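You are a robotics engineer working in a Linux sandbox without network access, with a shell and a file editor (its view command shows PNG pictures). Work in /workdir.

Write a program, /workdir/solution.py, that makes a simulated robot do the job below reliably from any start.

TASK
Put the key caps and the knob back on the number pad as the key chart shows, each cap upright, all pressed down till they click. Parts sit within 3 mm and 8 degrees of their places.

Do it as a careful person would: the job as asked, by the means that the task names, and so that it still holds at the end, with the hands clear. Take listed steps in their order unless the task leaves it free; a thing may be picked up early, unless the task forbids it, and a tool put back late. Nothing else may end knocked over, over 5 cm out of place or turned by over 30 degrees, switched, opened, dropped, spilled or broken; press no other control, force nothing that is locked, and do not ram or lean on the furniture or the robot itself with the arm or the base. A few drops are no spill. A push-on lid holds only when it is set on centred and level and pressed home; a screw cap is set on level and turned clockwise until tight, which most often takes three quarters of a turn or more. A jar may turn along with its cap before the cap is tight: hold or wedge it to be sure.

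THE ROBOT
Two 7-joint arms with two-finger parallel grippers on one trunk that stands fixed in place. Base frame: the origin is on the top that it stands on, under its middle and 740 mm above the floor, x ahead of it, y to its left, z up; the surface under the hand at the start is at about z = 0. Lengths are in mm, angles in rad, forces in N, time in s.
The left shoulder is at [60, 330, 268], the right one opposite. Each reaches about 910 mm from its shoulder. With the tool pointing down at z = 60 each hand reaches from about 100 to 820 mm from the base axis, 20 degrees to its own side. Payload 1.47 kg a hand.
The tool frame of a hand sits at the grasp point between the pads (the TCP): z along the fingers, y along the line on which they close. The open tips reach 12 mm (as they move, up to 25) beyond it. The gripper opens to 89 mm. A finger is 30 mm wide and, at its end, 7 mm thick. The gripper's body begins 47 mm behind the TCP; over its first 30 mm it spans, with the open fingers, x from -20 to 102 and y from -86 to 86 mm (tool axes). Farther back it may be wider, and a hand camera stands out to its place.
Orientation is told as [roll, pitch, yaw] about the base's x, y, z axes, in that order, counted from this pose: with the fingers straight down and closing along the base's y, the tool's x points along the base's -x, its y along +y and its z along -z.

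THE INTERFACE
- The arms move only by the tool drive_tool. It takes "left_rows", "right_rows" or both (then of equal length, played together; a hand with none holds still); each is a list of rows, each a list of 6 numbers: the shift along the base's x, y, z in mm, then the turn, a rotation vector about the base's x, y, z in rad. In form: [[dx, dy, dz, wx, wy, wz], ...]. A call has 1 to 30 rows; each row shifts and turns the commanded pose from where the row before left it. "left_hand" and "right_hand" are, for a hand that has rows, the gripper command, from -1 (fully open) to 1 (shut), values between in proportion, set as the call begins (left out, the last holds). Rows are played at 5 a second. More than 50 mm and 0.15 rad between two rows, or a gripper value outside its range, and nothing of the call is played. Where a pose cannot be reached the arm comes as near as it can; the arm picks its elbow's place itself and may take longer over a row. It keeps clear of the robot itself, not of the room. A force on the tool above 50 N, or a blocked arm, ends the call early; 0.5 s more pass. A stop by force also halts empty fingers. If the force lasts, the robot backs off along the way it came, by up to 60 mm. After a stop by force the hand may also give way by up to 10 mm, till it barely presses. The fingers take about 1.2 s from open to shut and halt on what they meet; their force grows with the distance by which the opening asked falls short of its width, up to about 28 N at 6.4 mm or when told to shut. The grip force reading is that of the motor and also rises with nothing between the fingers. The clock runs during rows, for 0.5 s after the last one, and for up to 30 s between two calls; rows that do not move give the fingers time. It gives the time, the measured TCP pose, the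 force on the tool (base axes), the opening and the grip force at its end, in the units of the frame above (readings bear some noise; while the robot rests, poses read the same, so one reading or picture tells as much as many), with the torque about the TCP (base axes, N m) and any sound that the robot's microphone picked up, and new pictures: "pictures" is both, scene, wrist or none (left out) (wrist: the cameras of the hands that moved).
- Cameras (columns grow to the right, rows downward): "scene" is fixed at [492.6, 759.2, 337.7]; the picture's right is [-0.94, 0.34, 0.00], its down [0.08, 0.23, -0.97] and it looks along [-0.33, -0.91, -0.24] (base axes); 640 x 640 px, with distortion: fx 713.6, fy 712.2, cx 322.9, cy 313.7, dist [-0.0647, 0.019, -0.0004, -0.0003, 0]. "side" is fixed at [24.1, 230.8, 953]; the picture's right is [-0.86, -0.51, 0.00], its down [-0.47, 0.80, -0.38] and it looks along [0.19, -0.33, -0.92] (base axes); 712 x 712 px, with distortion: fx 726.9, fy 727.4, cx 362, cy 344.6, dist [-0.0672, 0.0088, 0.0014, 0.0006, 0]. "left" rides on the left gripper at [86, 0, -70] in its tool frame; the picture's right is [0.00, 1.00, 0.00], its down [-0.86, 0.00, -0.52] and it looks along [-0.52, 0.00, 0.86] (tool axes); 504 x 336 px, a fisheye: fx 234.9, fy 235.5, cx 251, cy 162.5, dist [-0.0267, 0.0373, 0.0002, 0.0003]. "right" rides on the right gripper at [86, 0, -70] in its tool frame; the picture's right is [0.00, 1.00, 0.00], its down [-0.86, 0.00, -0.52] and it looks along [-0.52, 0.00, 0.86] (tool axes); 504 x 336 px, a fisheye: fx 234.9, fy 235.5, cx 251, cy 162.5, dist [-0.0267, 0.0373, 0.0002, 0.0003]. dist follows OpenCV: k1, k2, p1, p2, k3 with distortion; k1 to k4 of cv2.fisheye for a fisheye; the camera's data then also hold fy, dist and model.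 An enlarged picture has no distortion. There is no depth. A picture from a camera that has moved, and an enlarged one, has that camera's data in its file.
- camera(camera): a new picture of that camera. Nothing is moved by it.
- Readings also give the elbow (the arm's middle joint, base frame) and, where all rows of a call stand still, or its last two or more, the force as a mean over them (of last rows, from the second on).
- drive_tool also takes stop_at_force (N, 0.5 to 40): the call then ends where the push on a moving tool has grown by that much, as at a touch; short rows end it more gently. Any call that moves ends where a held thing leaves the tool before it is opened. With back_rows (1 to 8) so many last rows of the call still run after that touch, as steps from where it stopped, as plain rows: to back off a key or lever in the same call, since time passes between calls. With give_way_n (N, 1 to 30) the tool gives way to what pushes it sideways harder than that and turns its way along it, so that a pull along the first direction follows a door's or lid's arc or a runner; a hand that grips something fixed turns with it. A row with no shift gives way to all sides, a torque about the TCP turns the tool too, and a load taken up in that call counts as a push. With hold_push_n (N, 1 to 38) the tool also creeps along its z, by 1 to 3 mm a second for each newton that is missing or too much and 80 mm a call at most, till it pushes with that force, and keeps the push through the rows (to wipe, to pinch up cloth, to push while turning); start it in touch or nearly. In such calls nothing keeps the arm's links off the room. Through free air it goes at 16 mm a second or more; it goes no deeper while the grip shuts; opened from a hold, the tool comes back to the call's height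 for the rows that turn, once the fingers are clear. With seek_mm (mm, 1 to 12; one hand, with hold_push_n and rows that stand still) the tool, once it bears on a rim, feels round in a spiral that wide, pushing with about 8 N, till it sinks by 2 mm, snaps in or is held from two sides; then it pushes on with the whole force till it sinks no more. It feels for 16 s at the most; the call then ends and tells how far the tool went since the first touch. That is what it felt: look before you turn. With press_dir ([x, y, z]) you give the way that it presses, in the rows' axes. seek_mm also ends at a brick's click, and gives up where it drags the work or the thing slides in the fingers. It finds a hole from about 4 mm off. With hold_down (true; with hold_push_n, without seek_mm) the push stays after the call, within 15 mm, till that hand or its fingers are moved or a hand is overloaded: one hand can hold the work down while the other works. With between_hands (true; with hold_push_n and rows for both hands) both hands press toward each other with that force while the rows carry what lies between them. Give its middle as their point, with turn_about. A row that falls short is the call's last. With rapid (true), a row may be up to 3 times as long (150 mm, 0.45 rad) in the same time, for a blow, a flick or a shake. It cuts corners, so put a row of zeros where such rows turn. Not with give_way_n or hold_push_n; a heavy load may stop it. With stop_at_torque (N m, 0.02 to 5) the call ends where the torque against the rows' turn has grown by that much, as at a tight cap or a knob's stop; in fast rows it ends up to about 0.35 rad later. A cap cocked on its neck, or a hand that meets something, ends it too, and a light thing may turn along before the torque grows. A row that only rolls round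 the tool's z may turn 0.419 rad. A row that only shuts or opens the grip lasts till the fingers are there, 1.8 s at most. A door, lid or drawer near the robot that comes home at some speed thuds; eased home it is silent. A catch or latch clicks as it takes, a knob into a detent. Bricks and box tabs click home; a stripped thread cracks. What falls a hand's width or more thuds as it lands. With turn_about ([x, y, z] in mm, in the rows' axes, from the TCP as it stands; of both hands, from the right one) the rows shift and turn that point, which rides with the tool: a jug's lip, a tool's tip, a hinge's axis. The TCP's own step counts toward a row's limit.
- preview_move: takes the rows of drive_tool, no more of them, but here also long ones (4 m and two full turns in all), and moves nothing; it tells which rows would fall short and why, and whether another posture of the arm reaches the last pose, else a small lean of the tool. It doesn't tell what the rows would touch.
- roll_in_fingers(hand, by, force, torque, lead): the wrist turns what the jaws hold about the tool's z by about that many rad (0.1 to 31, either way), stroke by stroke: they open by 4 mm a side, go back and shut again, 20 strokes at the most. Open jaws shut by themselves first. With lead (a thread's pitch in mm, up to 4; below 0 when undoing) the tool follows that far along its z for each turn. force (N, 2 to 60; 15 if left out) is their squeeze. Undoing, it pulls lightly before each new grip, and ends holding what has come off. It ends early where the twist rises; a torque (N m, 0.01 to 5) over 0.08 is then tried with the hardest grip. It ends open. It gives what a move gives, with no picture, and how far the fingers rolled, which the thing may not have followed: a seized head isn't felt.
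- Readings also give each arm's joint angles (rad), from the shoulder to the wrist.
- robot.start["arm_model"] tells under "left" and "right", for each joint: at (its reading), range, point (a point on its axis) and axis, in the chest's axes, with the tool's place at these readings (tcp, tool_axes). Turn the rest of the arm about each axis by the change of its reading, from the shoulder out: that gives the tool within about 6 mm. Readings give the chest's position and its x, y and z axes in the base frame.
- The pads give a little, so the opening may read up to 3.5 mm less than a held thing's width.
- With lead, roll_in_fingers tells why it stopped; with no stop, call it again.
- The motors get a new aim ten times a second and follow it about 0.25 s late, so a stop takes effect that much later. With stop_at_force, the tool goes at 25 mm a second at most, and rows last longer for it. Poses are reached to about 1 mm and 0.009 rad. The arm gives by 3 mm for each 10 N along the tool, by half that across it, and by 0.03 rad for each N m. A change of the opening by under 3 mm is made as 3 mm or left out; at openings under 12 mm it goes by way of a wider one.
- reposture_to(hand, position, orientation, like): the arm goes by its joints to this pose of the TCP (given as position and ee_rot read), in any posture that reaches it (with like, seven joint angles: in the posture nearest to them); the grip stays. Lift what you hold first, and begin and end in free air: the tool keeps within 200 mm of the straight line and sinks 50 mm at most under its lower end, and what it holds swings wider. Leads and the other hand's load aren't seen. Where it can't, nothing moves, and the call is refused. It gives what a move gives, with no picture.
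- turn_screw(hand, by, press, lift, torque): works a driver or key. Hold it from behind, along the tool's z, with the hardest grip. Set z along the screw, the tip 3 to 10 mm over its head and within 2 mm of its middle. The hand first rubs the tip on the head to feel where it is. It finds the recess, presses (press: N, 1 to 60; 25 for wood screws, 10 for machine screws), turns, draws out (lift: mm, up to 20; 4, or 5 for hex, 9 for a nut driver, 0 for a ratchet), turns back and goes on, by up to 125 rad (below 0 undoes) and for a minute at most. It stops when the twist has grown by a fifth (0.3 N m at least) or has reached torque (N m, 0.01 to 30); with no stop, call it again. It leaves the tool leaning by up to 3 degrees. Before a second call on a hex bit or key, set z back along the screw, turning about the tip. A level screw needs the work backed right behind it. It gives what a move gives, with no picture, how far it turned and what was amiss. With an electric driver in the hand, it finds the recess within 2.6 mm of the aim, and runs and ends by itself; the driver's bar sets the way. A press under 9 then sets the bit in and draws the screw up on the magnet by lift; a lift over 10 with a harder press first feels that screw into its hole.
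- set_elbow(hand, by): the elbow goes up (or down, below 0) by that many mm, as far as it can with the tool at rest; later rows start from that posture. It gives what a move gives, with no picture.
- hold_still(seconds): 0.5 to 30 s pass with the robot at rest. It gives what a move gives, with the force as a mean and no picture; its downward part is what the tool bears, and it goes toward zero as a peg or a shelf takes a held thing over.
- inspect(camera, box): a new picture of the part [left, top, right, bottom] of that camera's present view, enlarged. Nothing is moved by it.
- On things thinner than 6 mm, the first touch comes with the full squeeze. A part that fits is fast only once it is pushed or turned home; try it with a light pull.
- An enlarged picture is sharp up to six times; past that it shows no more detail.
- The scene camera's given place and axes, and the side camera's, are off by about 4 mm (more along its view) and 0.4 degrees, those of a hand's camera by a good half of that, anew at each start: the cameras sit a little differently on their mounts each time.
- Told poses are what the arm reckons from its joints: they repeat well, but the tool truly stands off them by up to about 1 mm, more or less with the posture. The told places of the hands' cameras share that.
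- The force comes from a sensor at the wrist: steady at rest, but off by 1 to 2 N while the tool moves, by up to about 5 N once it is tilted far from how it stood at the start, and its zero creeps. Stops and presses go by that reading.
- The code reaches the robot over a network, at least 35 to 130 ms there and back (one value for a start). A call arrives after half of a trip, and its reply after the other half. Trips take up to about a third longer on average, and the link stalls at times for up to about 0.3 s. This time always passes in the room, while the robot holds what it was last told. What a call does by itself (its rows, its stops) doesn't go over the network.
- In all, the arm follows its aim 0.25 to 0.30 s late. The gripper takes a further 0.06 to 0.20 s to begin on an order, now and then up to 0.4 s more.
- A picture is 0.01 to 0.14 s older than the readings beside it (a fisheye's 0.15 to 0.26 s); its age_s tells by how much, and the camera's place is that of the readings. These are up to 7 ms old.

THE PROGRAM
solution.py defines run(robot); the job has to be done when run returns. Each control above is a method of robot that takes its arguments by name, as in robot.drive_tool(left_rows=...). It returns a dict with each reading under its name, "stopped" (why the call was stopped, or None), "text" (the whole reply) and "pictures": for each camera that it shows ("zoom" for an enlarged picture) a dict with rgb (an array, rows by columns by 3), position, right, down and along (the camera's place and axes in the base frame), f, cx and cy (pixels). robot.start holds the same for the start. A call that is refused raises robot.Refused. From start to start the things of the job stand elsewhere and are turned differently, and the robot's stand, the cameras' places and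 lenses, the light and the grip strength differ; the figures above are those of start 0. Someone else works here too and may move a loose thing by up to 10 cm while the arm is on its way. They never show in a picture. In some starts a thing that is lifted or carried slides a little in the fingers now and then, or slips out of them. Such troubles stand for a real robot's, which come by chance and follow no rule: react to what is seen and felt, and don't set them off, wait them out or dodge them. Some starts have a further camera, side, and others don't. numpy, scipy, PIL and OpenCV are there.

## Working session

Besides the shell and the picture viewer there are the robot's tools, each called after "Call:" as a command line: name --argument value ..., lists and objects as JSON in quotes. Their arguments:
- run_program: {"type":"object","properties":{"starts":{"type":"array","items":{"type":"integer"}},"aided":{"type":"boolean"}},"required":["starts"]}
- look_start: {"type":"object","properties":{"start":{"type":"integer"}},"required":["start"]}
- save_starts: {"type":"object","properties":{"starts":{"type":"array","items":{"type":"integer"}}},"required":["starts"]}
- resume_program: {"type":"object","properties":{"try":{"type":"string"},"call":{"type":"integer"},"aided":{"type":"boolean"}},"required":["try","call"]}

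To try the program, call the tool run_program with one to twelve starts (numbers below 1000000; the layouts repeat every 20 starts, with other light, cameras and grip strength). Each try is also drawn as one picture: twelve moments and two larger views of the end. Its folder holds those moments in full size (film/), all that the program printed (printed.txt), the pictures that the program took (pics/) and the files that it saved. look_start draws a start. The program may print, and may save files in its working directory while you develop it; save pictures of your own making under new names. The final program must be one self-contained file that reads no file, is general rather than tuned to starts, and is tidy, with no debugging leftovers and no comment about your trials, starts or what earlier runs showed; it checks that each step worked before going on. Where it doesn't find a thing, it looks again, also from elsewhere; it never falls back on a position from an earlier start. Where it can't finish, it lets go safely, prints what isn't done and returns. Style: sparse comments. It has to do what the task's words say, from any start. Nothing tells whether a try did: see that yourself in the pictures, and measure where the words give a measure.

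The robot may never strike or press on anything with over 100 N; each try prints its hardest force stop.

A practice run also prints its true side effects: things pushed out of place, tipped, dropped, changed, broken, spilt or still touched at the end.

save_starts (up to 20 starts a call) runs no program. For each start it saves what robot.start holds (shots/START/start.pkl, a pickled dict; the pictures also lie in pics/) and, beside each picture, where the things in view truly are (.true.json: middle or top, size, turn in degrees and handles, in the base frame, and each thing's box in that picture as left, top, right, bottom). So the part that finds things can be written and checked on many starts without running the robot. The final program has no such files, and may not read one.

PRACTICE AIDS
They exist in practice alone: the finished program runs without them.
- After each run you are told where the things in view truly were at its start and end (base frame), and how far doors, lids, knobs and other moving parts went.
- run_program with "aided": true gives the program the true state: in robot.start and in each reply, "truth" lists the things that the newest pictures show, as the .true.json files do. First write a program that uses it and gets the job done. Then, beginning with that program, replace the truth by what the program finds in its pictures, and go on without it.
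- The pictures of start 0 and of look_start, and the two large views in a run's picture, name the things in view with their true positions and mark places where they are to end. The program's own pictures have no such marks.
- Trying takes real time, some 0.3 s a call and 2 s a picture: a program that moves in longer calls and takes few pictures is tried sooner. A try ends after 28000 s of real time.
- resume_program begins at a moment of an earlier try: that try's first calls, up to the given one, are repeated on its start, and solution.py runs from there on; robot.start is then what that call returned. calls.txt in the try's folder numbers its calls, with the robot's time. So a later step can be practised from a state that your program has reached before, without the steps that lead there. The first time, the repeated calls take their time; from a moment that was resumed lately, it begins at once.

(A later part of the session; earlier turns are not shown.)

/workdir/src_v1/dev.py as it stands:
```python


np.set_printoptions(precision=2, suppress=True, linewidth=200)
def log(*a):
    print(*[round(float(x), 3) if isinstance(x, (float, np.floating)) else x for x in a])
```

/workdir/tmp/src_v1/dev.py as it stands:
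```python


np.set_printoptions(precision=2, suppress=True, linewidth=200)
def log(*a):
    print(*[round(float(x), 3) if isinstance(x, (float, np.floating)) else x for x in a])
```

```bash
cd /workdir && cat src/d_scene.py
```

```text
# ---------------------------------------------------------------- keeping clear

LOOK_Z, CARRY_Z, HIGH_Z = 110, 80, 330
TRUNK_POLE = np.linspace([0, 0, 110], [-110, 0, 790], 25)
PARKED = np.array([1.8, 0, -1.9, 0.95, 0, 2.19, -1.5])
YAWS = np.arange(16) * np.pi / 8
BARRED = 200


class Arms:
    """Chooses postures and ways that miss the room, the chart and the robot itself."""

    def __init__(self, robot):
        self.hands = [Hand(robot, 'left'), Hand(robot, 'right')]
        self.active = None
        wall = find_wall(View(robot.start['pictures']['right'], wood=self.hands[1].wood))
        self.room = np.array([[-350, wall], [700, 700]])
        self.chart = np.array([385, 0, -np.pi / 2, CARD_LEAN, 0])
        self.chart_span = -900, 900

    def other(self, hand):
        return self.hands[1 - self.hands.index(hand)]

    @property
    def ready(self):
        """Both hands, the one at work first."""
        return [self.active, self.other(self.active)]

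    def chart_distance(self, points):
        along, behind, z = np.moveaxis((points - at_height(self.chart, 0)) @ rotz(self.chart[2]), -1, 0)
        c, s = np.cos(CARD_LEAN), np.sin(CARD_LEAN)
        return np.max([z * s - behind * c, z - CARD_HIGH * c, self.chart_span[0] - along,
                       along - self.chart_span[1]], axis=0)

    def clearance(self, hand, q, other_q):
        model, other = hand.model, self.other(hand).model
        balls = model.spheres(q)
        moving, far, near = model.link > 1, model.link > 4, model.link < 3
        p, link = balls[:, moving], model.link[moving]
        rest = np.r_[other.spheres(other_q[None])[0], TRUNK_POLE]
        sizes = np.r_[other.radius, np.full(len(TRUNK_POLE), 25)]
        walls = np.minimum(p[..., :2] - self.room[0], self.room[1] - p[..., :2]).min(-1) - 20 * (link > 5)
        foot = np.maximum(np.linalg.norm(p[..., :2], axis=-1) - 50, p[..., 2] - 90)
        room = np.min([walls, self.chart_distance(p), foot, box_distance(p, [-10, 0, 95], [77, 28, 13]),
                       np.where(link < 7, p[..., 2] - 15, np.inf),
                       (np.linalg.norm(p[:, :, None] - rest, axis=-1) - sizes).min(-1)], axis=0)
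        own = np.linalg.norm(balls[:, far, None] - balls[:, None, near], axis=-1) - model.radius[near]
        return np.minimum((room - model.radius[moving]).min(1), (own.min(-1) - model.radius[far]).min(1))

    def strain(self, hand, q):
        """The cost of postures: small in free room and far from the joints' stops."""
        room = self.clearance(hand, q, PARKED)
        beyond = np.maximum(0, np.maximum(JOINT_LOW - q, q - JOINT_HIGH)).max(1)
        refused = sum(abs(q - end).max(1) < 0.2 for _, end in hand.refused)
        return (np.maximum(0, 35 - room) ** 2 / 40 + BARRED * (room < 3) + 300 * beyond + 15 * (beyond > 0)
                + 3 * abs(q[:, 2]) + 8 * (q[:, 5] < 0) + 15 * refused)

    def trace(self, hand, q, way):
        """The cost of straight moves from the postures q along ways, given as a list of (places, axes)."""
        cost = np.zeros(len(q))
        for p, axes in way:
            q = hand.model.step(hand.model.step(q, p, axes), p, axes)
            short = np.linalg.norm(hand.model.pose(q)[0] - p, axis=1) > 3
            cost = np.maximum(cost, self.strain(hand, q) + BARRED * short)
        return cost

    def follow(self, hand, way):
        """The cost of each of the ways, and the best posture to begin it in."""
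        count, swivels = len(way[0][1]), (0, 0.45, -0.45, 0.9, -0.9)
        way = [(np.tile(np.broadcast_to(p, (count, 3)), (5, 1)), np.tile(axes, (5, 1, 1))) for p, axes in way]
        first, reached = hand.model.solve(*way[0], np.repeat(swivels, count))
        cost = np.maximum(self.strain(hand, first) + BARRED * ~reached, self.trace(hand, first, way[1:])).reshape(5, count)
        return cost.min(0), first.reshape(5, count, 7)[cost.argmin(0), range(count)]

    def posture(self, hand, places, axes, dislike=0):
        """The easiest posture for any of the poses, and its cost."""
        cost, q = self.follow(hand, [(places, axes)])
        cost += dislike + 0.3 * abs(q[:, 6] - hand.joints[6])
        return q[np.argmin(cost)], cost.min()

    def legs(self, hand, postures):
        """The cost of going by the joints from each of the postures to each other one."""
        other_q, costs = self.other(hand).joints, np.zeros((len(postures),) * 2)
        a, b = np.triu_indices(len(postures), 1)
        ends = self.clearance(hand, postures, other_q)
        enough = room = np.minimum(15, np.minimum(ends[a], ends[b]) - 3)
        for q in np.linspace(postures[a], postures[b], 16)[1:-1]:
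            room = np.min([room, self.clearance(hand, q, other_q), hand.model.pose(q)[0][:, 2] - 65], axis=0)
        cost = 1 + 0.1 * abs(postures[a] - postures[b]).sum(1) + (enough - room) / 2
        costs[a, b] = costs[b, a] = np.where(room < np.minimum(enough, 0), np.inf, cost)
        for start, end in hand.refused:
            costs[np.ix_(abs(postures - start).max(1) < 0.2, abs(postures - end).max(1) < 0.2)] = np.inf
        return costs

    def route(self, hand, goal):
        """The postures that lead to goal through free room, if there are any."""
        stops = np.array([hand.joints, goal])
        if self.legs(hand, stops)[0, 1] < 2.5:
            return [goal]
        places, axes = hand.model.pose(stops)
        places[:, 2] = places[:, 2].clip(HIGH_Z)
        hubs = np.repeat([[270, hand.model.base[1] / 10, HIGH_Z], [300, 0.7 * hand.model.base[1], HIGH_Z + 50]], 4, axis=0)
        cost, high = self.follow(hand, [(np.r_[places, hubs], np.r_[axes, tool_axes(np.tile(YAWS[2::4], 2))])])
        stops = np.array([*stops, *high[cost < 40], *hand.trail[-6:]])
        before, route = dijkstra(self.legs(hand, stops), indices=0, return_predecessors=True)[1], [1]
        while before[route[0]] > 0:
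            route.insert(0, before[route[0]])
        log('   route', route, before[1])  #D
        return list(stops[route]) if before[1] >= 0 else []

    def travel(self, hand, goal):
        """Takes the hand to a posture."""
        hand.rise(LOOK_Z)
        for _ in range(4):
            route = self.route(hand, goal)
            if not route:
                break
            if all(map(hand.reposture, route)):
                return
        hand.refused.append((hand.joints, goal))
        raise Trouble('there is no free way for the arm')

    def use(self, hand):
        """Parks the other arm."""
        if self.active is not hand:
            self.travel(self.other(hand), PARKED)
            self.active = hand

    def aim(self, hands, eyes, targets, pitch=0., yaws=YAWS):
        """Brings a hand's camera to the first of the eyes that it gets to with the targets in view."""
        axes = tool_axes(yaws, pitch)
        for eye, hand in product(eyes, hands):
            x, y, z = np.moveaxis((np.reshape(targets, (-1, 3)) - eye) @ axes, -1, 0)
            hidden = ((x > 0.1 * z) | (-x > 0.82 * z) | (abs(y) > 1.3 * z)).mean(1)
            q, cost = self.posture(hand, eye - axes @ CAMERA_AT, axes, 150 * hidden)
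            if cost < 22:
                with suppress(Trouble):
                    self.use(hand)
                    self.travel(hand, q)
                    if hand.gap < 80:
                        hand.grip(89)
                    return hand
        log('   no view from', eyes[0])  #D
        return None

    def aim_down(self, hands, middle, z, targets):
        eyes = [at_height(middle + pull * ([270, 0, 0] - middle), z) for pull in (0, 0.25, 0.5)]
        return self.aim(hands, eyes, targets, 0.28)


# ---------------------------------------------------------------- finding things

TABLE_MIDDLE, TABLE_HALF = np.array([310, 0, 14]), np.array([300, 500])
STANDPOINTS = [(0, 400), (40, 440), (-70, 370)]
UNKNOWN_Z = 32


class Scene(Arms):
    """Knows where the chart, the pad and the parts are."""

    def __init__(self, robot):
        super().__init__(robot)
        self.places = dict(USUAL)
        self.pad = None
        self.loose, self.seated, self.unclear = {}, set(), []
        self.last_place = dict.fromkeys(USUAL, TABLE_MIDDLE)
        self.foreign, self.mapped, self.fixed = np.zeros((3, *MAP.shape[:2]), bool)

    def slot(self, name, z=0.):
        return self.pad[:3] + rotz(self.pad[3]) @ self.places[name] + z * UP

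    def home(self, name):
        return Part(rotz(self.pad[3]), self.slot(name, SEAT_Z + SIZE[name][2] / 2), True)

    @property
    def pad_middle(self):
        return TABLE_MIDDLE if self.pad is None else self.pad[:3] + rotz(self.pad[3]) @ PAD_MIDDLE

    def on_pad(self, t):
        return self.pad is not None and box_distance(((t - self.pad_middle) @ rotz(self.pad[3]))[:2], 0, PAD_SIZE / 2) < 0

    def lose(self, name):
        self.last_place[name] = self.loose.pop(name).middle

    def study_chart(self):
        for hand, y, z in ((self.hands[0], 60, 380), (self.hands[1], -20, 380), (self.hands[0], 0, 430)):
            if not self.aim([hand], [np.array([210, y, z])], [500, y, 130], -0.5, np.zeros(1)):
                continue
            score, chart = find_chart(hand.look())
            log('chart', score, chart, 'wall', self.room[0, 1])  #D
            if score > 0.7:
                self.chart, self.chart_span = chart, (CARD_LEFT, CARD_RIGHT)
                score, places = read_chart(hand.zoom(diagram_points(chart, grid(46, 66, 0.5) + [0, 10, 0])), chart)
                log('read', score, [n for n in places if (places[n] != USUAL[n]).any()])  #D
                if score > 0.7:
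                    self.places = places
                    return
        raise Trouble('the key chart could not be read')

    def map_table(self, middle, half, shift=0, z=350):
        """Maps a part of the table anew, in squares of 200 mm; the camera stands shift mm ahead of their middle."""
        steps = (np.round(m) + np.arange(100 - h, h, 200) for m, h in zip(middle, half))
        xs, ys = (np.unique(s.clip(m - h + 100, m + h - 100)) for s, m, h in zip(steps, TABLE_MIDDLE, TABLE_HALF))
        for y in sorted(ys, key=lambda y: -y * self.active.model.base[1]):
            squares = np.array([[x, y, 14] for x in xs])
            hand = self.aim_down(self.ready, squares.mean(0) + [shift, 0, 0], z, squares[:, None] + box_points(
                [0, 0, 0], [90, 90, 0], (3, 3, 1)))
            for square in squares if hand else []:
                self.scan(hand, square)

    def looks(self, near):
        """Maps the table anew, ever farther round near; yields after each look."""
        for half in (100, 300):
            self.map_table(near, (half, half))
            yield half
        for standpoint in STANDPOINTS:
            self.map_table(TABLE_MIDDLE, TABLE_HALF, *standpoint)
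            yield None

    def scan(self, hand, middle):
        """Brings the map and the loose parts in one square up to date."""
        def covered(p):
            return (np.all(abs(p - middle)[..., :2] <= 106, -1) & view.shows(p, 2) & view.before_fingers(p)
                    & (self.chart_distance(view.slide(p, 0)) > 3))

        def explains(name, colour, t):
            part = self.loose[name]
            return COLOUR[name] == colour and box_distance((t - part.middle) @ part.axes, 0, SIZE[name] / 2) < 6

        points = grid(126, 126, 1) + middle
        if (self.chart_distance(points[20:-20, 20:-20]) < 10).all():
            return
        view = hand.zoom(points[::12, ::12])
        fresh = covered(points)
        if not fresh.any():
            return
        shown = view.shows(points, 2) & view.before_fingers(points) & (self.chart_distance(view.slide(points, 0)) > 3)
        foreign, seeds = scan_table(view, points, shown)
        self.foreign[cells(points[fresh])], self.mapped[cells(points[fresh])] = foreign[fresh], True
        for name in list(self.loose):
            if covered(self.loose[name].middle) and not any(explains(name, *seed) for seed in seeds):
                self.lose(name)
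        seeds = [(colour, t) for colour, t in seeds if covered(t) and not self.on_pad(t) and not self.fixed[cells(t)]]
        for colour, t in seeds:
            if colour != 'yellow':
                self.read_lying(hand, view, colour, t)
        seeds = [seed for seed in self.unclear if not covered(seed[1])] + seeds
        self.unclear = [seed for seed in seeds if not any(explains(name, *seed) for name in self.loose)]

    def read_lying(self, hand, view, colour, t):
        """Notes the cap that stands upright on the table at t, if there is one."""
        score, name, R, top = read_cap(view, colour == 'teal', np.eye(3), t, 9, TURNS)
        if 0.6 < score < 0.93:
            score, name, R, top = read_cap(hand.zoom(grid(25, 25, 1 / 25) + t), colour == 'teal', np.eye(3), t, 9, TURNS)
        if 0.75 < score < 0.93: log('   weak', name, score, top)  #D
        if score > 0.9 and name not in self.seated:
            self.loose[name] = Part(R, top - 7 * UP, True)

    def relief(self, without=None, unknown=True):
        """The heights of what lies on the table, on the map's grid."""
        parts = {n: self.home(n) for n in self.seated} | self.loose
        boxes = [(part.axes, part.middle, SIZE[n] / 2, n) for n, part in parts.items()]
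        axes = rotz(self.pad[3])
        boxes.append((axes, self.pad_middle, np.r_[PAD_SIZE / 2, PLATE_Z], None))
        for name in USUAL:
            for half in ([3, 3, SHAFT_TIP_Z if name == 'knob' else STEM_TIP_Z], [7, 7, HOUSING_Z]):
                boxes.append((axes, self.slot(name), half, None))
        if unknown:
            boxes += [(np.eye(3), at_height(t, 0), [11, 11, 19], None) for _, t in self.unclear]
        heights, known = np.zeros((2, *MAP.shape[:2]), np.float32)
        corners = [(box_points([0, 0, 0], half) @ R.T + t, name) for R, t, half, name in boxes]
        for points, name in sorted(corners, key=lambda c: c[0][:, 2].max()):
            outline = cv2.convexHull(np.stack(cells(points)[::-1], 1).astype(np.int32))
            cv2.fillConvexPoly(known, outline, 1)
            if name is None or name != without:
                cv2.fillConvexPoly(heights, outline, points[:, 2].max())
        strange = cv2.morphologyEx((self.foreign & (swell(known, 10) == 0)).astype(np.float32), cv2.MORPH_OPEN, np.ones((3, 3)))
        return np.maximum(heights, UNKNOWN_Z * strange) if unknown else heights

    def see_pad(self, view, pad, reaches, spread):
        for reach in reaches:
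            pad, agree = fit_pad(view, pad, pad_marks(view, pad, self.places, self.seated, reach), np.array(spread))
        return pad, agree

    def overlook(self, middle):
        area = grid(80, 80, 1 / 40) + at_height(middle, 25)
        hand = self.aim_down(self.ready, middle, 290, area)
        if not hand:
            raise Trouble('no camera gets over the pad')
        return hand.zoom(area)

    def fit_outline(self):
        """Finds the pad's outline on the map and fits its stems and caps from above."""
        outline = find_outline(self.foreign)
        if not outline:
            return False
        view, table = self.overlook(outline[0]), self.active.table
        fits = [self.see_pad(view, np.r_[at_height(outline[0], table) - rotz(a) @ PAD_MIDDLE, wrap(a)], (9, 5), (3, 0.1))
                for a in (outline[1], outline[1] + np.pi)]
        pad, agree = max(fits, key=lambda f: len(f[1]))
        log('pad', [len(f[1]) for f in fits], pad)  #D
        if len(agree) < 12:
            return False
        self.pad = np.r_[pad[:2], table, pad[3]]
        self.unclear = [seed for seed in self.unclear if not self.on_pad(seed[1])]
        return True

    def find_pad(self):
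        if not any(self.fit_outline() for _ in self.looks(self.pad_middle)):
            raise Fatal('the pad was not found')

    def gauge(self, hand):
        """Finds how the camera sits on the hand, from the pad as seen from opposite sides."""
        if hand.gauged:
            return
        middle, seen = at_height(self.pad_middle, 25), []
        for turns in ([1.6, 1.2, 2.1], [-1.6, -1.2, -2.1]):
            yaws = hand.model.bearing(middle) + np.array(turns)
            eye = at_height(middle, LOOK_Z) + tool_axes(yaws[0]) @ CAMERA_AT * [0.7, 0.7, 1]
            if not self.aim([hand], [eye], middle, 0., yaws):
                raise Trouble('the camera cannot get over the pad')
            view = hand.zoom(grid(62, 62, 1 / 62) + middle)
            pad, agree = self.see_pad(view, self.pad, (9, 4), (4, 0.05))
            log('gauge', hand.side, pad, len(agree))  #D
            if len(agree) < 10:
                raise Trouble('the pad is not where it was seen')
            seen.append((view.tool[:2, :2], pad))
        tools, pads = zip(*seen)
        solved = np.linalg.solve(np.block([[np.eye(2), -tool] for tool in tools]), np.r_[pads[0][:2], pads[1][:2]])
        hand.offset = hand.offset + np.r_[solved[2:], (pads[0][2] + pads[1][2]) / 2 - hand.table]
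        hand.gauged = True
        self.pad = np.r_[solved[:2], hand.table, pads[1][3]]
        log('gauged', hand.offset, self.pad)  #D

    def take_stock(self):
        """Finds the caps and the pad; whatever else stands on the table is left alone from then on."""
        for standpoint in STANDPOINTS:
            self.map_table(TABLE_MIDDLE, TABLE_HALF, *standpoint)
            missing = {COLOUR[n] for n in USUAL if n not in self.loose}
            log('found', len(self.loose), 'missing', [n for n in CAPS if n not in self.loose], [(c[0], *t[:2].astype(int).tolist()) for c, t in self.unclear])  #D
            if missing == {'yellow'}:
                break
        if not self.fit_outline():
            self.find_pad()
        self.unclear = [seed for seed in self.unclear if seed[0] in missing]
        self.fixed = swell(self.relief() == UNKNOWN_Z, 9) > 0
        for hand in self.ready:
            with suppress(Trouble):
                self.gauge(hand)

    def circle(self, middle, half, distance):
        """Slanting pictures of a place from up to four sides."""
        area, views = grid(half, half, 1 / half) + middle, []
        for side in np.arange(4) * np.pi / 2 + 0.6:
            eyes = [middle + rotz(side + turn) @ [0.47, 0, 0.88] * distance * far
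                    for far in (1, 1.4) for turn in (0, 0.6, -0.6)]
            hand = self.aim([self.active], eyes, area) or len(views) < 3 and self.aim(self.ready[1:], eyes, area)
            if hand:
                views.append(hand.zoom(area))
        return views

    def fit_near(self, name, middle, half, distance):
        """The views of a place, and the (score, axes, middle) of the part's shape in them."""
        views, heights = self.circle(middle, half, distance), self.relief(unknown=False)
        if len(views) < 2:
            return views, (0., np.eye(3), middle)
        # Seated caps that are plainly seen are blanked out, so as not to be taken for it.
        for view in views:
            for cap in self.seated.intersection(pad_marks(view, self.pad, self.places, self.seated, 3)):
                axes, centre, _ = self.home(cap)
                top = view.project(box_points([0, 0, 7], (SIZE[cap] / 2 - 1) * [1, 1, 0]) @ axes.T + centre)
                cv2.fillConvexPoly(view.rgb, cv2.convexHull(top.astype(np.int32)), (30, 30, 30))
        fit = fit_shape(views, name, middle, [half - 12, half - 12, 15], lambda p: heights[cells(p)], 1500 + 50 * half)
        log('  shape', name, middle, len(views), fit[0], fit[2], 'tilt', np.degrees(np.arccos(fit[1][2, 2])))  #D
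        return views, fit

    def locate(self, name, near):
        """Notes the part, or a cap like it, if it lies near there any way up."""
        views, (score, R, t) = self.fit_near(name, near, 34, 185)
        if score < SHAPE_MATCH or self.fixed[cells(t)]:
            return
        part = Part(R, t, name == 'knob')
        if name != 'knob' and R[2, 2] > 0.9:
            reads = [read_cap(view, name in TEAL, R, t + 7 * R[:, 2], 4, TURNS) for view in views]
            score, seen, R, top = max(reads, key=lambda r: r[0])
            log('  reads', seen, score)  #D
            if score > 0.9:
                name, part = seen, Part(R, top - 7 * R[:, 2], True)
        if name not in self.seated:
            self.loose[name] = part

    def search(self, name):
        """Looks for the part ever farther round the place where it was last, and on the pad."""
        near = self.last_place[name]
        for reach in self.looks(near):
            while name not in self.loose and (seeds := [s for s in self.unclear if s[0] == COLOUR[name]]):
                seed = min(seeds, key=lambda s: np.linalg.norm(s[1] - near))
                self.unclear = [s for s in self.unclear if s is not seed]
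                self.locate(name, seed[1])
            if name not in self.loose and reach != 100:
                score, _, t = self.fit_near(name, at_height(self.pad_middle, 25), 90, 260)[1]
                if score > 0.7 * SHAPE_MATCH:
                    self.locate(name, t)
            if name in self.loose:
                return True
        return False

    def free_spots(self, near):
        """Bare places in the middle of the table, the roomiest and nearest first."""
        free = (self.relief() == 0) & self.mapped
        room, spots = cv2.distanceTransform(free.astype(np.uint8), cv2.DIST_L2, 5)[::15, ::15], MAP[::15, ::15]
        cost = 4 * np.maximum(0, 60 - room) + 20 * np.maximum(0, 35 - room) + np.linalg.norm(spots - near, axis=-1) / 4
        cost += 5 * np.maximum(0, 100 - self.chart_distance(spots))
        cost += 5 * np.maximum(0, box_distance(spots[..., :2], [310, 0], [80, 200]))
        return spots.reshape(-1, 3)[np.argsort(cost.ravel())]
```

```bash
cd /workdir && cat src/e_job.py
```

```text
# ---------------------------------------------------------------- the job

PITCHES = np.array([0, 0.25, -0.25, 0.5, -0.45, 0.75, 1.0])
STEPS = 12


def top_of(name, part):
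    return part.middle + part.axes[:, 2] * SIZE[name][2] / 2


def crowding(floors, points):
    """The cost of a gripper's points being near things; floors are the heights, swollen by 2 and by 6 mm."""
    hard, soft = ((floor[cells(points)] > np.maximum(points[..., 2], 1)).mean(-1) for floor in floors)
    return BARRED * (hard > 0) + 3 * (soft > 0) + 60 * soft


def landing(name, held, span):
    """The (cost, pitch of the tool) to put a held part down as near to upright as can be."""
    up = tool_axes(0., PITCHES)[:, 2]
    tilt = np.degrees(np.arccos(np.clip(up @ held.axes[:, 2], -1, 1)))
    corners = box_points([0, 0, 0], SIZE[name] / 2) @ held.axes.T + held.middle
    fall = (corners @ up.T).min(0) - (box_points([0, 0, tip_reach(span)], [15, 0, 0]) @ up.T).min(0)
    cost = np.interp(tilt, [0, 30, 50, 97, 135, 180], [0, 4, 38, 32, 56, 60]) + 0.7 * fall.clip(0) + abs(PITCHES)
    return cost.min(), PITCHES[np.argmin(cost)]


class Job(Scene):
    def __init__(self, robot):
        super().__init__(robot)
        self.attempts = Counter()
        self.rng = np.random.default_rng(0)

    def upright(self, name):
        """Whether the part is known to stand upright on the table."""
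        part = self.loose.get(name)
        return bool(part) and part.read and part.axes[2, 2] > 0.96 and part.middle[2] < SIZE[name][2] / 2 + 4

    def on_stem(self, name):
        part, home = self.loose[name], self.home(name)
        turn = rotvec(part.axes @ home.axes.T)[:2 if name == 'knob' else 3]
        return part.read and np.all(abs(part.middle - home.middle) < [3, 3, 3.5]) and np.linalg.norm(turn) < 0.2

    def floors(self, name):
        heights = self.relief(name)
        return swell(heights, 2), swell(heights, 6)

    def plan_fit(self, hand, name, floors):
        """The best (cost, posture over the part, quarter turns of the grip) to take it to its place."""
        place, yaw = self.loose[name].middle, heading(self.loose[name].axes)
        span = SIZE[name][:2].min()
        quarters = np.array([k for k in np.arange(0, 4, 0.5 if name == 'knob' else 1) if SIZE[name][int(k) % 2] == span])
        first, last = yaw + (quarters + 1) * np.pi / 2, self.pad[3] + (np.floor(quarters) + 1) * np.pi / 2
        start, end = at_height(place, CARRY_Z), at_height(self.slot(name), CARRY_Z)
        twist = hand.model.twist(start, first, end, last)
        way = [(at_height(place, z), tool_axes(first)) for z in (LOOK_Z, 65, 25, CARRY_Z)]
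        way += [(start + (end - start) * s, tool_axes(first + twist * s)) for s in np.linspace(0, 1, 11)[1:]]
        cost, over = self.follow(hand, way + [(at_height(end, 56), tool_axes(last))])
        cost += crowding(floors, gripper_points(span, span + 9) @ tool_axes(first).transpose(0, 2, 1) + at_height(place, 25))
        cost += 0.5 * abs(twist) + 0.05 * max(0, np.linalg.norm(place - hand.model.base) - 600)
        best = np.argmin(cost)
        return cost[best], over[best], quarters[best]

    def grips(self, name, floors):
        """The (cost, place, axes, span) of ways to grip a part however it lies."""
        part, grips = self.loose[name], []
        body = surface_points(name)[0][:, 0] @ part.axes.T + part.middle
        across = [np.arctan2(a[0], -a[1]) for a in part.axes.T if abs(a[2]) < 0.8]
        for yaw, flip, skew, pitch in product(across, (0, np.pi), (0, 0.3, -0.3, 0.6, -0.6), PITCHES):
            axes, choices = tool_axes(yaw + flip + skew, pitch), []
            span, square = np.ptp(body @ axes[:, 1]), abs(axes[:, 1] @ part.axes)
            askew = np.arccos(min(1, max(np.hypot(*square[:2]), square[2]) if name == 'knob' else square.max()))
            gripper = gripper_points(span, span + 7) @ axes.T
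            for offset in (0, 6, -6, 11, -11):
                place = part.middle - axes @ [offset, 0, tip_reach(span) - 6]
                place[2] = max(place[2], (floors[0][cells(gripper + place)] + 1.5 - gripper[:, 2]).max())
                local = (body - place) @ axes
                hold = ((abs(local[:, 0]) < 15) & (local[:, 2] < tip_reach(span))).mean()
                held = Part(axes.T @ part.axes, (part.middle - place) @ axes, part.read)
                cost = np.interp(hold, [0.05, 0.15, 0.25, 0.4, 0.7], [BARRED, 70, 35, 12, 0]) + 30 * askew + 2 * abs(pitch)
                choices.append((cost + crowding(floors, gripper + place) + landing(name, held, span)[0], place, axes, span))
            grips.append(min(choices, key=lambda choice: choice[0]))
        return grips

    def plan_shift(self, hand, name, grips):
        """The best (cost, posture, place, span) to take the part to a free place of the table."""
        cost, places, axes, spans = (np.array(column) for column in zip(*grips))
        strain, over = self.follow(hand, [(places + z * UP, axes) for z in (95, 50, 0)])
        cost = cost + strain + 15
        best = np.argmin(cost + 5 * self.attempts[name, self.shift, hand] * self.rng.random(len(cost)))
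        return cost[best], over[best], places[best], spans[best]

    def check_part(self, hand, name):
        """Brings the place of an upright part up to date from close by."""
        axes, middle, _ = self.loose[name]
        axes, top = rotz(heading(axes)), at_height(middle, hand.table + SIZE[name][2])
        view = hand.zoom(grid(26, 26, 1 / 26) + top)
        if name == 'knob':
            seen = find_knob(view, top, 12)
        else:
            score, found, axes, seen = read_cap(view, name in TEAL, axes, top, 9, np.radians([-10, 0, 10]))
            log('  look', name, found, score, seen, seen - top, np.degrees(heading(axes)))  #D
            seen = seen if found == name and score > 0.88 else None
        if seen is None:
            raise Trouble('it is not where it was seen')
        self.loose[name] = Part(axes, seen - SIZE[name][2] / 2 * UP, True)
        return self.loose[name]

    def take(self, hand, name, part, gap, widest):
        hand.take(part, gap, widest)
        self.lose(name)
        self.foreign[np.linalg.norm((MAP - part.middle)[..., :2], axis=-1) < SIZE[name].max() / 2 + 12] = False

    def pick(self, hand, name, posture, quarters):
        """Takes an upright part by its very top, since the fingers are wider than a key's place."""
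        span, height = SIZE[name][:2].min(), SIZE[name][2]
        hand.rise(LOOK_Z, gap=span + 9)
        self.travel(hand, posture)
        axes, place, _ = self.check_part(hand, name)
        hand.move(at_height(place, 46), wrap(heading(axes) + (quarters + 1) * np.pi / 2 - hand.yaw), pace=22)
        if not hand.feel_down(6, hand.tips - hand.table - 3) or abs(hand.tips - hand.table) > 2.5:
            raise Trouble('the fingers did not get down beside it')
        table = hand.tips
        hand.touches.append(table)
        z = table + height - (4.5 if name == 'knob' else 2.85) + tip_reach(span - 3)
        for k in range(5):
            hand.move(at_height(place, z + 3))
            hand.move(at_height(place, z))
            if -0.35 < hand.position[2] - z < 0.3:
                break
        log('  table', table, 'z err', hand.position[2] - z, k, 'xy', hand.position[:2] - place[:2])  #D
        self.take(hand, name, Part(axes, at_height(place, table + height / 2), True), span - 5.8, span + 1.5)

    def shift(self, hand, name, posture, place, span):
        """Moves a part that is hard to get at, or isn't upright, to a free place."""
        self.use(hand)
        hand.rise(LOOK_Z, gap=span + 7)
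        self.travel(hand, posture)
        place = place - self.loose[name].middle
        part = self.check_part(hand, name) if self.upright(name) else self.loose[name]
        place += part.middle
        hand.move(place + 30 * UP, pace=22)
        hand.move(place + 26 * UP)
        if hand.feel_down(5, hand.position[2] - place[2] - 5):
            log('  touched', hand.position - place)  #D
            if hand.position[2] > place[2] + 3:
                raise Trouble('the fingers did not get down beside it')
            hand.move(hand.position + UP)
        self.take(hand, name, part, 7, span + 3)
        log('  took', hand.gap, span, hand.position - place, hand.held.middle)  #D
        hand.rise(hand.position[2] + 30, pace=8)
        self.put_down(hand, name)

    def put_down(self, hand, name):
        """Sets the held part down on a free place of the table, turned toward upright."""
        hand.rise(LOOK_Z)
        floors, twists, plans = self.floors(name), np.linspace(-np.pi, np.pi, 13), []
        upright = landing(name, hand.held, hand.gap)[1]
        corners = box_points([0, 0, 0], SIZE[name] / 2) @ hand.held.axes.T + hand.held.middle
        spots = self.free_spots(hand.position)
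        for pitch, spot in product((upright, hand.pitch), spots[:60:4]):
            axes = tool_axes(hand.yaw + twists, pitch)
            gripper = gripper_points(hand.gap, hand.gap + 12) @ axes.transpose(0, 2, 1)
            z = hand.table - min(gripper[..., 2].min(), (corners @ axes[0, 2]).min())
            low = at_height(spot, z) - axes @ hand.held.middle * [1, 1, 0]
            way = [(hand.position + s * (low + 85 * UP - hand.position),
                    tool_axes(hand.yaw + s * twists, hand.pitch + s * (pitch - hand.pitch))) for s in np.linspace(0, 1, 13)[1:]]
            cost = self.trace(hand, np.tile(hand.joints, (len(twists), 1)), way + [(low + 40 * UP, axes), (low, axes)])
            cost += crowding(floors, gripper + low[:, None]) + abs(twists) + 40 * (pitch != upright) + len(plans) / 2
            best = np.argmin(cost)
            plans.append((cost[best], low[best], twists[best], pitch))
            if cost[best] < 12:
                break
        cost, low, twist, pitch = min(plans, key=lambda plan: plan[0])
        if cost > BARRED:
            raise Trouble('there is no place to put it down')
        hand.move(low + 85 * UP, twist, pitch, pace=25)
        hand.move(low + 22 * UP, pace=22)
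        hand.feel_down(13, 16)
        log('  put down', name, pitch, cost, hand.position - low, hand.load.middle, 'tilt', np.degrees(np.arccos(hand.load.axes[2, 2])))  #D
        self.last_place[name] = hand.load.middle
        hand.release(12)
        hand.rise(LOOK_Z)

    def check_pad(self, hand, view):
        pad = np.r_[self.pad[:2], hand.pad_level, self.pad[3]]
        marks = pad_marks(view, pad, self.places, self.seated, 6)
        free, agree = fit_pad(view, pad, marks, np.array([1, 0.01]))
        if len(agree) < 2 or np.linalg.norm(free[:2] - pad[:2]) > 4:
            log('  pad?', free - pad, len(marks), len(agree))  #D
            raise Trouble('the pad is not where it was seen')
        sink = 0.3 * (free[2] - pad[2])
        hand.offset[2] += sink
        view.eye[2] -= sink
        self.pad = fit_pad(view, pad, marks, np.array([0.01, 0.01]))[0]
        log('  pad', self.pad - pad, 'free z', free[2] - pad[2], np.degrees(self.pad[3]), len(marks), len(agree))  #D

    def check_grip(self, hand, name, view):
        """Brings the held part's pose in the fingers up to date."""
        axes, top = hand.load.axes, top_of(name, hand.load)
        was = hand.held.middle  #D
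        if name == 'knob':
            top = find_held_knob(view, top)
        else:
            score, seen, axes, top = read_cap(view, name in TEAL, axes, top, 5, np.radians([-8, 0, 8]))
            log('  held', seen, score, hand.axes.T @ (top - 7 * axes[:, 2] - hand.position) - was, 'gap', hand.gap)  #D
            top = top if seen == name and score > 0.85 else None
        if top is None:
            raise Trouble('it does not sit right in the fingers')
        hand.load = Part(axes, top - axes[:, 2] * SIZE[name][2] / 2, True)

    def carry(self, hand, name, quarters):
        hand.move(at_height(hand.position, CARRY_Z), pace=15)
        yaw = self.pad[3] + (int(quarters) + 1) * np.pi / 2
        end = at_height(self.slot(name) - tool_axes(yaw) @ hand.held.middle, CARRY_Z)
        hand.move(end, hand.model.twist(hand.position, hand.yaw, end, yaw), pace=25)

    def set_on(self, hand, name):
        """Lowers the part till its stem is in it."""
        def foot():
            return 2 * hand.load.middle - top_of(name, hand.load)

        # The fingers may land on the neighbours before the cap is all the way down.
        depth = tip_reach(hand.gap) - top_of(name, hand.held)[2]
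        over, home = (32, 23.5) if name == 'knob' else (24.5, max(21.3, SEAT_Z + depth + 0.5))
        for offset in ((0, 0), (1.2, 0), (-1.2, 0), (0, 1.2), (0, -1.2), (2.3, 0), (-2.3, 0)):
            aim = self.slot(name) + hand.axes @ np.r_[offset, 0]
            turn = 0 if name == 'knob' else wrap(self.pad[3] - heading(hand.load.axes))
            if foot()[2] < over + 3:
                hand.rise(hand.position[2] + over + 6 - foot()[2])
            hand.move(hand.position + aim + (over + 5) * UP - foot(), turn, stop_at_force=8)
            hand.move(hand.position + aim + over * UP - foot(), stop_at_force=8)
            miss = foot() - self.slot(name)  #D
            touched = hand.feel_down(over - SEAT_Z + 1)
            log('  set', offset, miss, bool(touched), foot() - self.slot(name), 'home', home, hand.reading('force'))  #D
            if touched and foot()[2] - self.pad[2] < home:
                return
        raise Trouble('it does not go onto its stem')

    def stands(self, view, name):
        """Whether the part is seen on its stem, the right way round."""
        top = self.slot(name, SEAT_Z + SIZE[name][2] + 0.5)
        if name == 'knob':
            return find_knob(view, top, 4) is not None
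        score, seen, axes, t = read_cap(view, name in TEAL, rotz(self.pad[3]), top, 4)
        log('  stands', seen, score, t - top, np.degrees(wrap(heading(axes) - self.pad[3])))  #D
        return seen == name and score > 0.85 and np.linalg.norm(t - top) < 3

    def press(self, hand, name):
        """Presses the part with the shut fingers, harder step by step, till it clicks."""
        top = self.slot(name, SEAT_Z + SIZE[name][2])
        if not self.stands(hand.zoom(grid(20, 20, 1 / 20) + top), name):
            raise Trouble('it does not stand on its stem')
        hand.grip(0)
        hand.move(top + (tip_reach(0) + 4.5) * UP, stop_at_force=8)
        hand.feel_down(6)
        height = hand.tips - top[2]  #D
        for _ in range(16):
            force = hand.reading('force')
            if hand.clicked or force[2] > 42 or not -2.5 < hand.tips - top[2] < 3.5:
                break
            hand.drive([[force[0] / 10, force[1] / 10, -1.6, 0, 0, 0], [0] * 6])
        log('  press', height, hand.tips - top[2], hand.reading('force'), hand.clicked)  #D
        was_down = hand.reading('force')[2] > 42 and hand.tips - top[2] < 0.3
        if not hand.clicked and not was_down:
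            raise Trouble('it does not click')
        if hand.clicked and name != 'knob' and abs(hand.tips - top[2]) < 1:
            hand.levels.append(hand.tips + 0.25 - SEAT_Z - SIZE[name][2])
        self.loose.pop(name, None)
        self.seated.add(name)

    def fit(self, hand, name, posture, quarters):
        """Takes an upright part from the table to its place and presses it home."""
        self.use(hand)
        self.gauge(hand)
        self.pick(hand, name, posture, quarters)
        self.carry(hand, name, quarters)
        view = hand.zoom([grid(38, 38, 1 / 38) + p for p in (self.slot(name, 25), (self.slot(name, 50) + self.pad_middle) / 2)])
        self.check_pad(hand, view)
        self.check_grip(hand, name, view)
        hand.clicked = False
        self.set_on(hand, name)
        self.last_place[name] = self.slot(name)
        hand.release()
        hand.move(hand.position + 14 * UP)
        self.press(hand, name)

    def seat(self, hand, name, posture):
        """Presses home a part that is on its stem already."""
        self.use(hand)
        self.travel(hand, posture)
        hand.move(self.slot(name, CARRY_Z), gap=40)
        self.check_pad(hand, hand.zoom(grid(45, 45, 1 / 45) + (self.slot(name, 50) + self.pad_middle) / 2))
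        hand.clicked = False
        self.press(hand, name)

    def options(self, name, hands, easy=False):
        """The (cost, method, hand, arguments) of all that may be done next with a loose part."""
        floors, plans = self.floors(name), []
        if self.upright(name):
            plans += [(self.fit, hand, self.plan_fit(hand, name, floors)) for hand in hands]
        elif self.on_stem(name):
            axes = tool_axes(self.pad[3] + YAWS[::4])
            plans += [(self.seat, hand, self.posture(hand, self.slot(name, LOOK_Z), axes)[::-1]) for hand in hands]
        if not easy:
            grips = self.grips(name, floors)
            plans += [(self.shift, hand, self.plan_shift(hand, name, grips)) for hand in hands]
        return [(cost + 5 * self.attempts[name, method, hand] + 3 * (hand is not self.active), method, hand, how)
                for method, hand, (cost, *how) in plans if cost < BARRED]

    def let_go(self, hand, name):
        """Frees the hand after a mishap."""
        if hand.held:
            with suppress(Trouble):
                self.put_down(hand, name)
        if hand.held:
            with suppress(Trouble):
                hand.feel_down(0, hand.position[2])
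            self.last_place[name] = hand.position
        hand.release()
        hand.rise(LOOK_Z)

    def finish(self, name):
        """Works on a part till it is seated, or until nothing is left to try."""
        for _ in range(STEPS):
            if name in self.seated or name not in self.loose and not self.search(name):
                return
            plans = self.options(name, self.ready[:1], True)
            if not plans or plans[0][0] > 12:
                plans = self.options(name, self.ready)
            if not plans:
                log('no plan', name, self.loose[name].middle)  #D
                return self.lose(name)
            cost, method, hand, how = min(plans, key=lambda p: p[0])
            log('==', name, method.__name__, hand.side, cost, *how, hand.reply['clock'])  #D
            self.attempts[name, method, hand] += 1
            try:
                method(hand, name, *how)
            except Trouble as trouble:
                log('TROUBLE', name, trouble, hand.position, hand.gap)  #D
                if name in self.loose:
                    self.lose(name)
                else:
                    self.last_place[name] = hand.position
                self.let_go(hand, name)
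                self.find_pad()

    def easiest(self, names):
        for hand, name in product(self.ready, names):
            if self.upright(name) and any(plan[0] < 12 + 3 * (hand is not self.active) for plan in self.options(name, [hand], True)):
                return name
        return names[0]

    def review(self):
        """Takes back the parts that a look from above doesn't show in their places."""
        view = self.overlook(self.pad_middle)
        self.pad = self.see_pad(view, self.pad, (5,), (1, 0.01))[0]
        for name in sorted(self.seated):
            if self.stands(view, name):
                continue
            log('DOUBT', name)  #D
            if not any(self.stands(close, name) for close in self.circle(self.slot(name, 32), 20, 185)):
                self.seated.remove(name)
                self.last_place[name] = self.slot(name)

    def work(self):
        self.study_chart()
        self.take_stock()
        # The knob goes last: it would be in the fingers' way.
        for group in (CAPS, CAPS, ['knob'], USUAL):
            names = [n for n in group if n not in self.seated]
            while names:
                name = self.easiest(names)
                names.remove(name)
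                with suppress(Trouble):
                    self.finish(name)
            if 'knob' in group:
                self.review()


def run(robot):
    job = Job(robot)
    try:
        job.work()
    except (Trouble, Fatal, robot.Refused) as trouble:
        print('Stopped:', trouble)
    left = [name for name in USUAL if name not in job.seated]
    print('Not seated: ' + ', '.join(left) if left else 'All parts are seated.')
```

```bash
cd /workdir && python3 build.py && python3 -c "import solution" && cat brief.sh && cat exp7.py && cat build.py src/dev.py
```

```text
#!/bin/bash
# non-routine lines of the runs given
for d in "$@"; do echo "##### $d"; grep -v -E "^    [0-9A-Za-z+/-]+ [01]\.|heard: snap|^  (table|pad \[|held|set \(0, 0\)|stands [0-9A-Za-z+/-]+ 0.9|press.*True|look .* 0.9|knob held)|^gauge |^== [^ ]+ fit (left|right) [0-9]\.|^   route" $(find $d -name log.txt) $d/printed.txt -h | sed -E 's/array\(//g; s/np\.float(32|64)//g; s/ +/ /g; s/, 14\. \]\)/]/g' | cut -c1-${W:-170}; done


import os, traceback
DROP = dict(chance=0.55, caps=6)


class Dropper(Job):
    def carry(self, hand, name, quarters):
        if self.dice.random() > DROP['chance'] / (1 + 2 * self.drops[name]):
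            return super().carry(hand, name, quarters)
        self.drops[name] += 1
        hand.move(at_height(hand.position, CARRY_Z), pace=15)
        yaw = self.pad[3] + (int(quarters) + 1) * np.pi / 2
        end = at_height(self.slot(name), CARRY_Z)
        twist, share = hand.model.twist(hand.position, hand.yaw, end, yaw), self.dice.choice([0.3, 0.6, 0.8, 0.9, 1])
        step = (end - hand.position) * share
        hand.move(hand.position + step, twist * share, pace=25)
        pitch = self.dice.choice([0, 0.4, 0.8])
        if pitch: hand.drive(np.tile(np.r_[0, 0, 0, hand.axes[:, 1] * pitch] / 6, (6, 1)))
        hand.held = None
        hand.drive(np.tile(np.r_[step / np.linalg.norm(step) * 8, 0, 0, 0], (3, 1)), hand.gap + 10)
        log('FORCED DROP', name, share, pitch)
        raise Trouble('forced drop')


def run(robot):
    job = Dropper(robot)
    job.dice, job.drops = np.random.default_rng(int(abs(robot.start['left_position'][0]) * 10 + robot.start['pictures']['left']['rgb'].sum()) % 100000), Counter()
    try:
        if DROP['caps'] >= 18:
            job.work()
        else:
            job.study_chart()
            job.take_stock()
            names = list(job.dice.permutation(CAPS)[:DROP['caps']].tolist())
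            while names:
                name = job.easiest(names)
                names.remove(name)
                job.finish(name)
            job.finish('knob')
            job.review()
    except (Trouble, Fatal) as trouble:
        print('Stopped:', trouble, traceback.format_exc())
    print('Seated:', len(job.seated), 'not', [n for n in USUAL if n not in job.seated], 'drops', sum(job.drops.values()))
import sys,re
files=['a_head','b_vision','c_arm','d_scene','e_job']
s=''.join(open(f'src/{f}.py').read() for f in files).replace('@@GLYPHS@@',open('tmp/glyphs.txt').read().strip())
mode=sys.argv[1] if len(sys.argv)>1 else 'dev'
if mode=='final':
    s=''.join(l for l in s.splitlines(True) if not l.rstrip().endswith('#D'))
else:
    s+=open('src/dev.py').read()
    if len(sys.argv)>2: s+=open(sys.argv[2]).read()
open('solution.py','w').write(s)


np.set_printoptions(precision=2, suppress=True, linewidth=200)
def log(*a):
    with open('log.txt', 'a') as f:
        print(*[round(float(x), 3) if isinstance(x, (float, np.floating)) else x for x in a], file=f)
```

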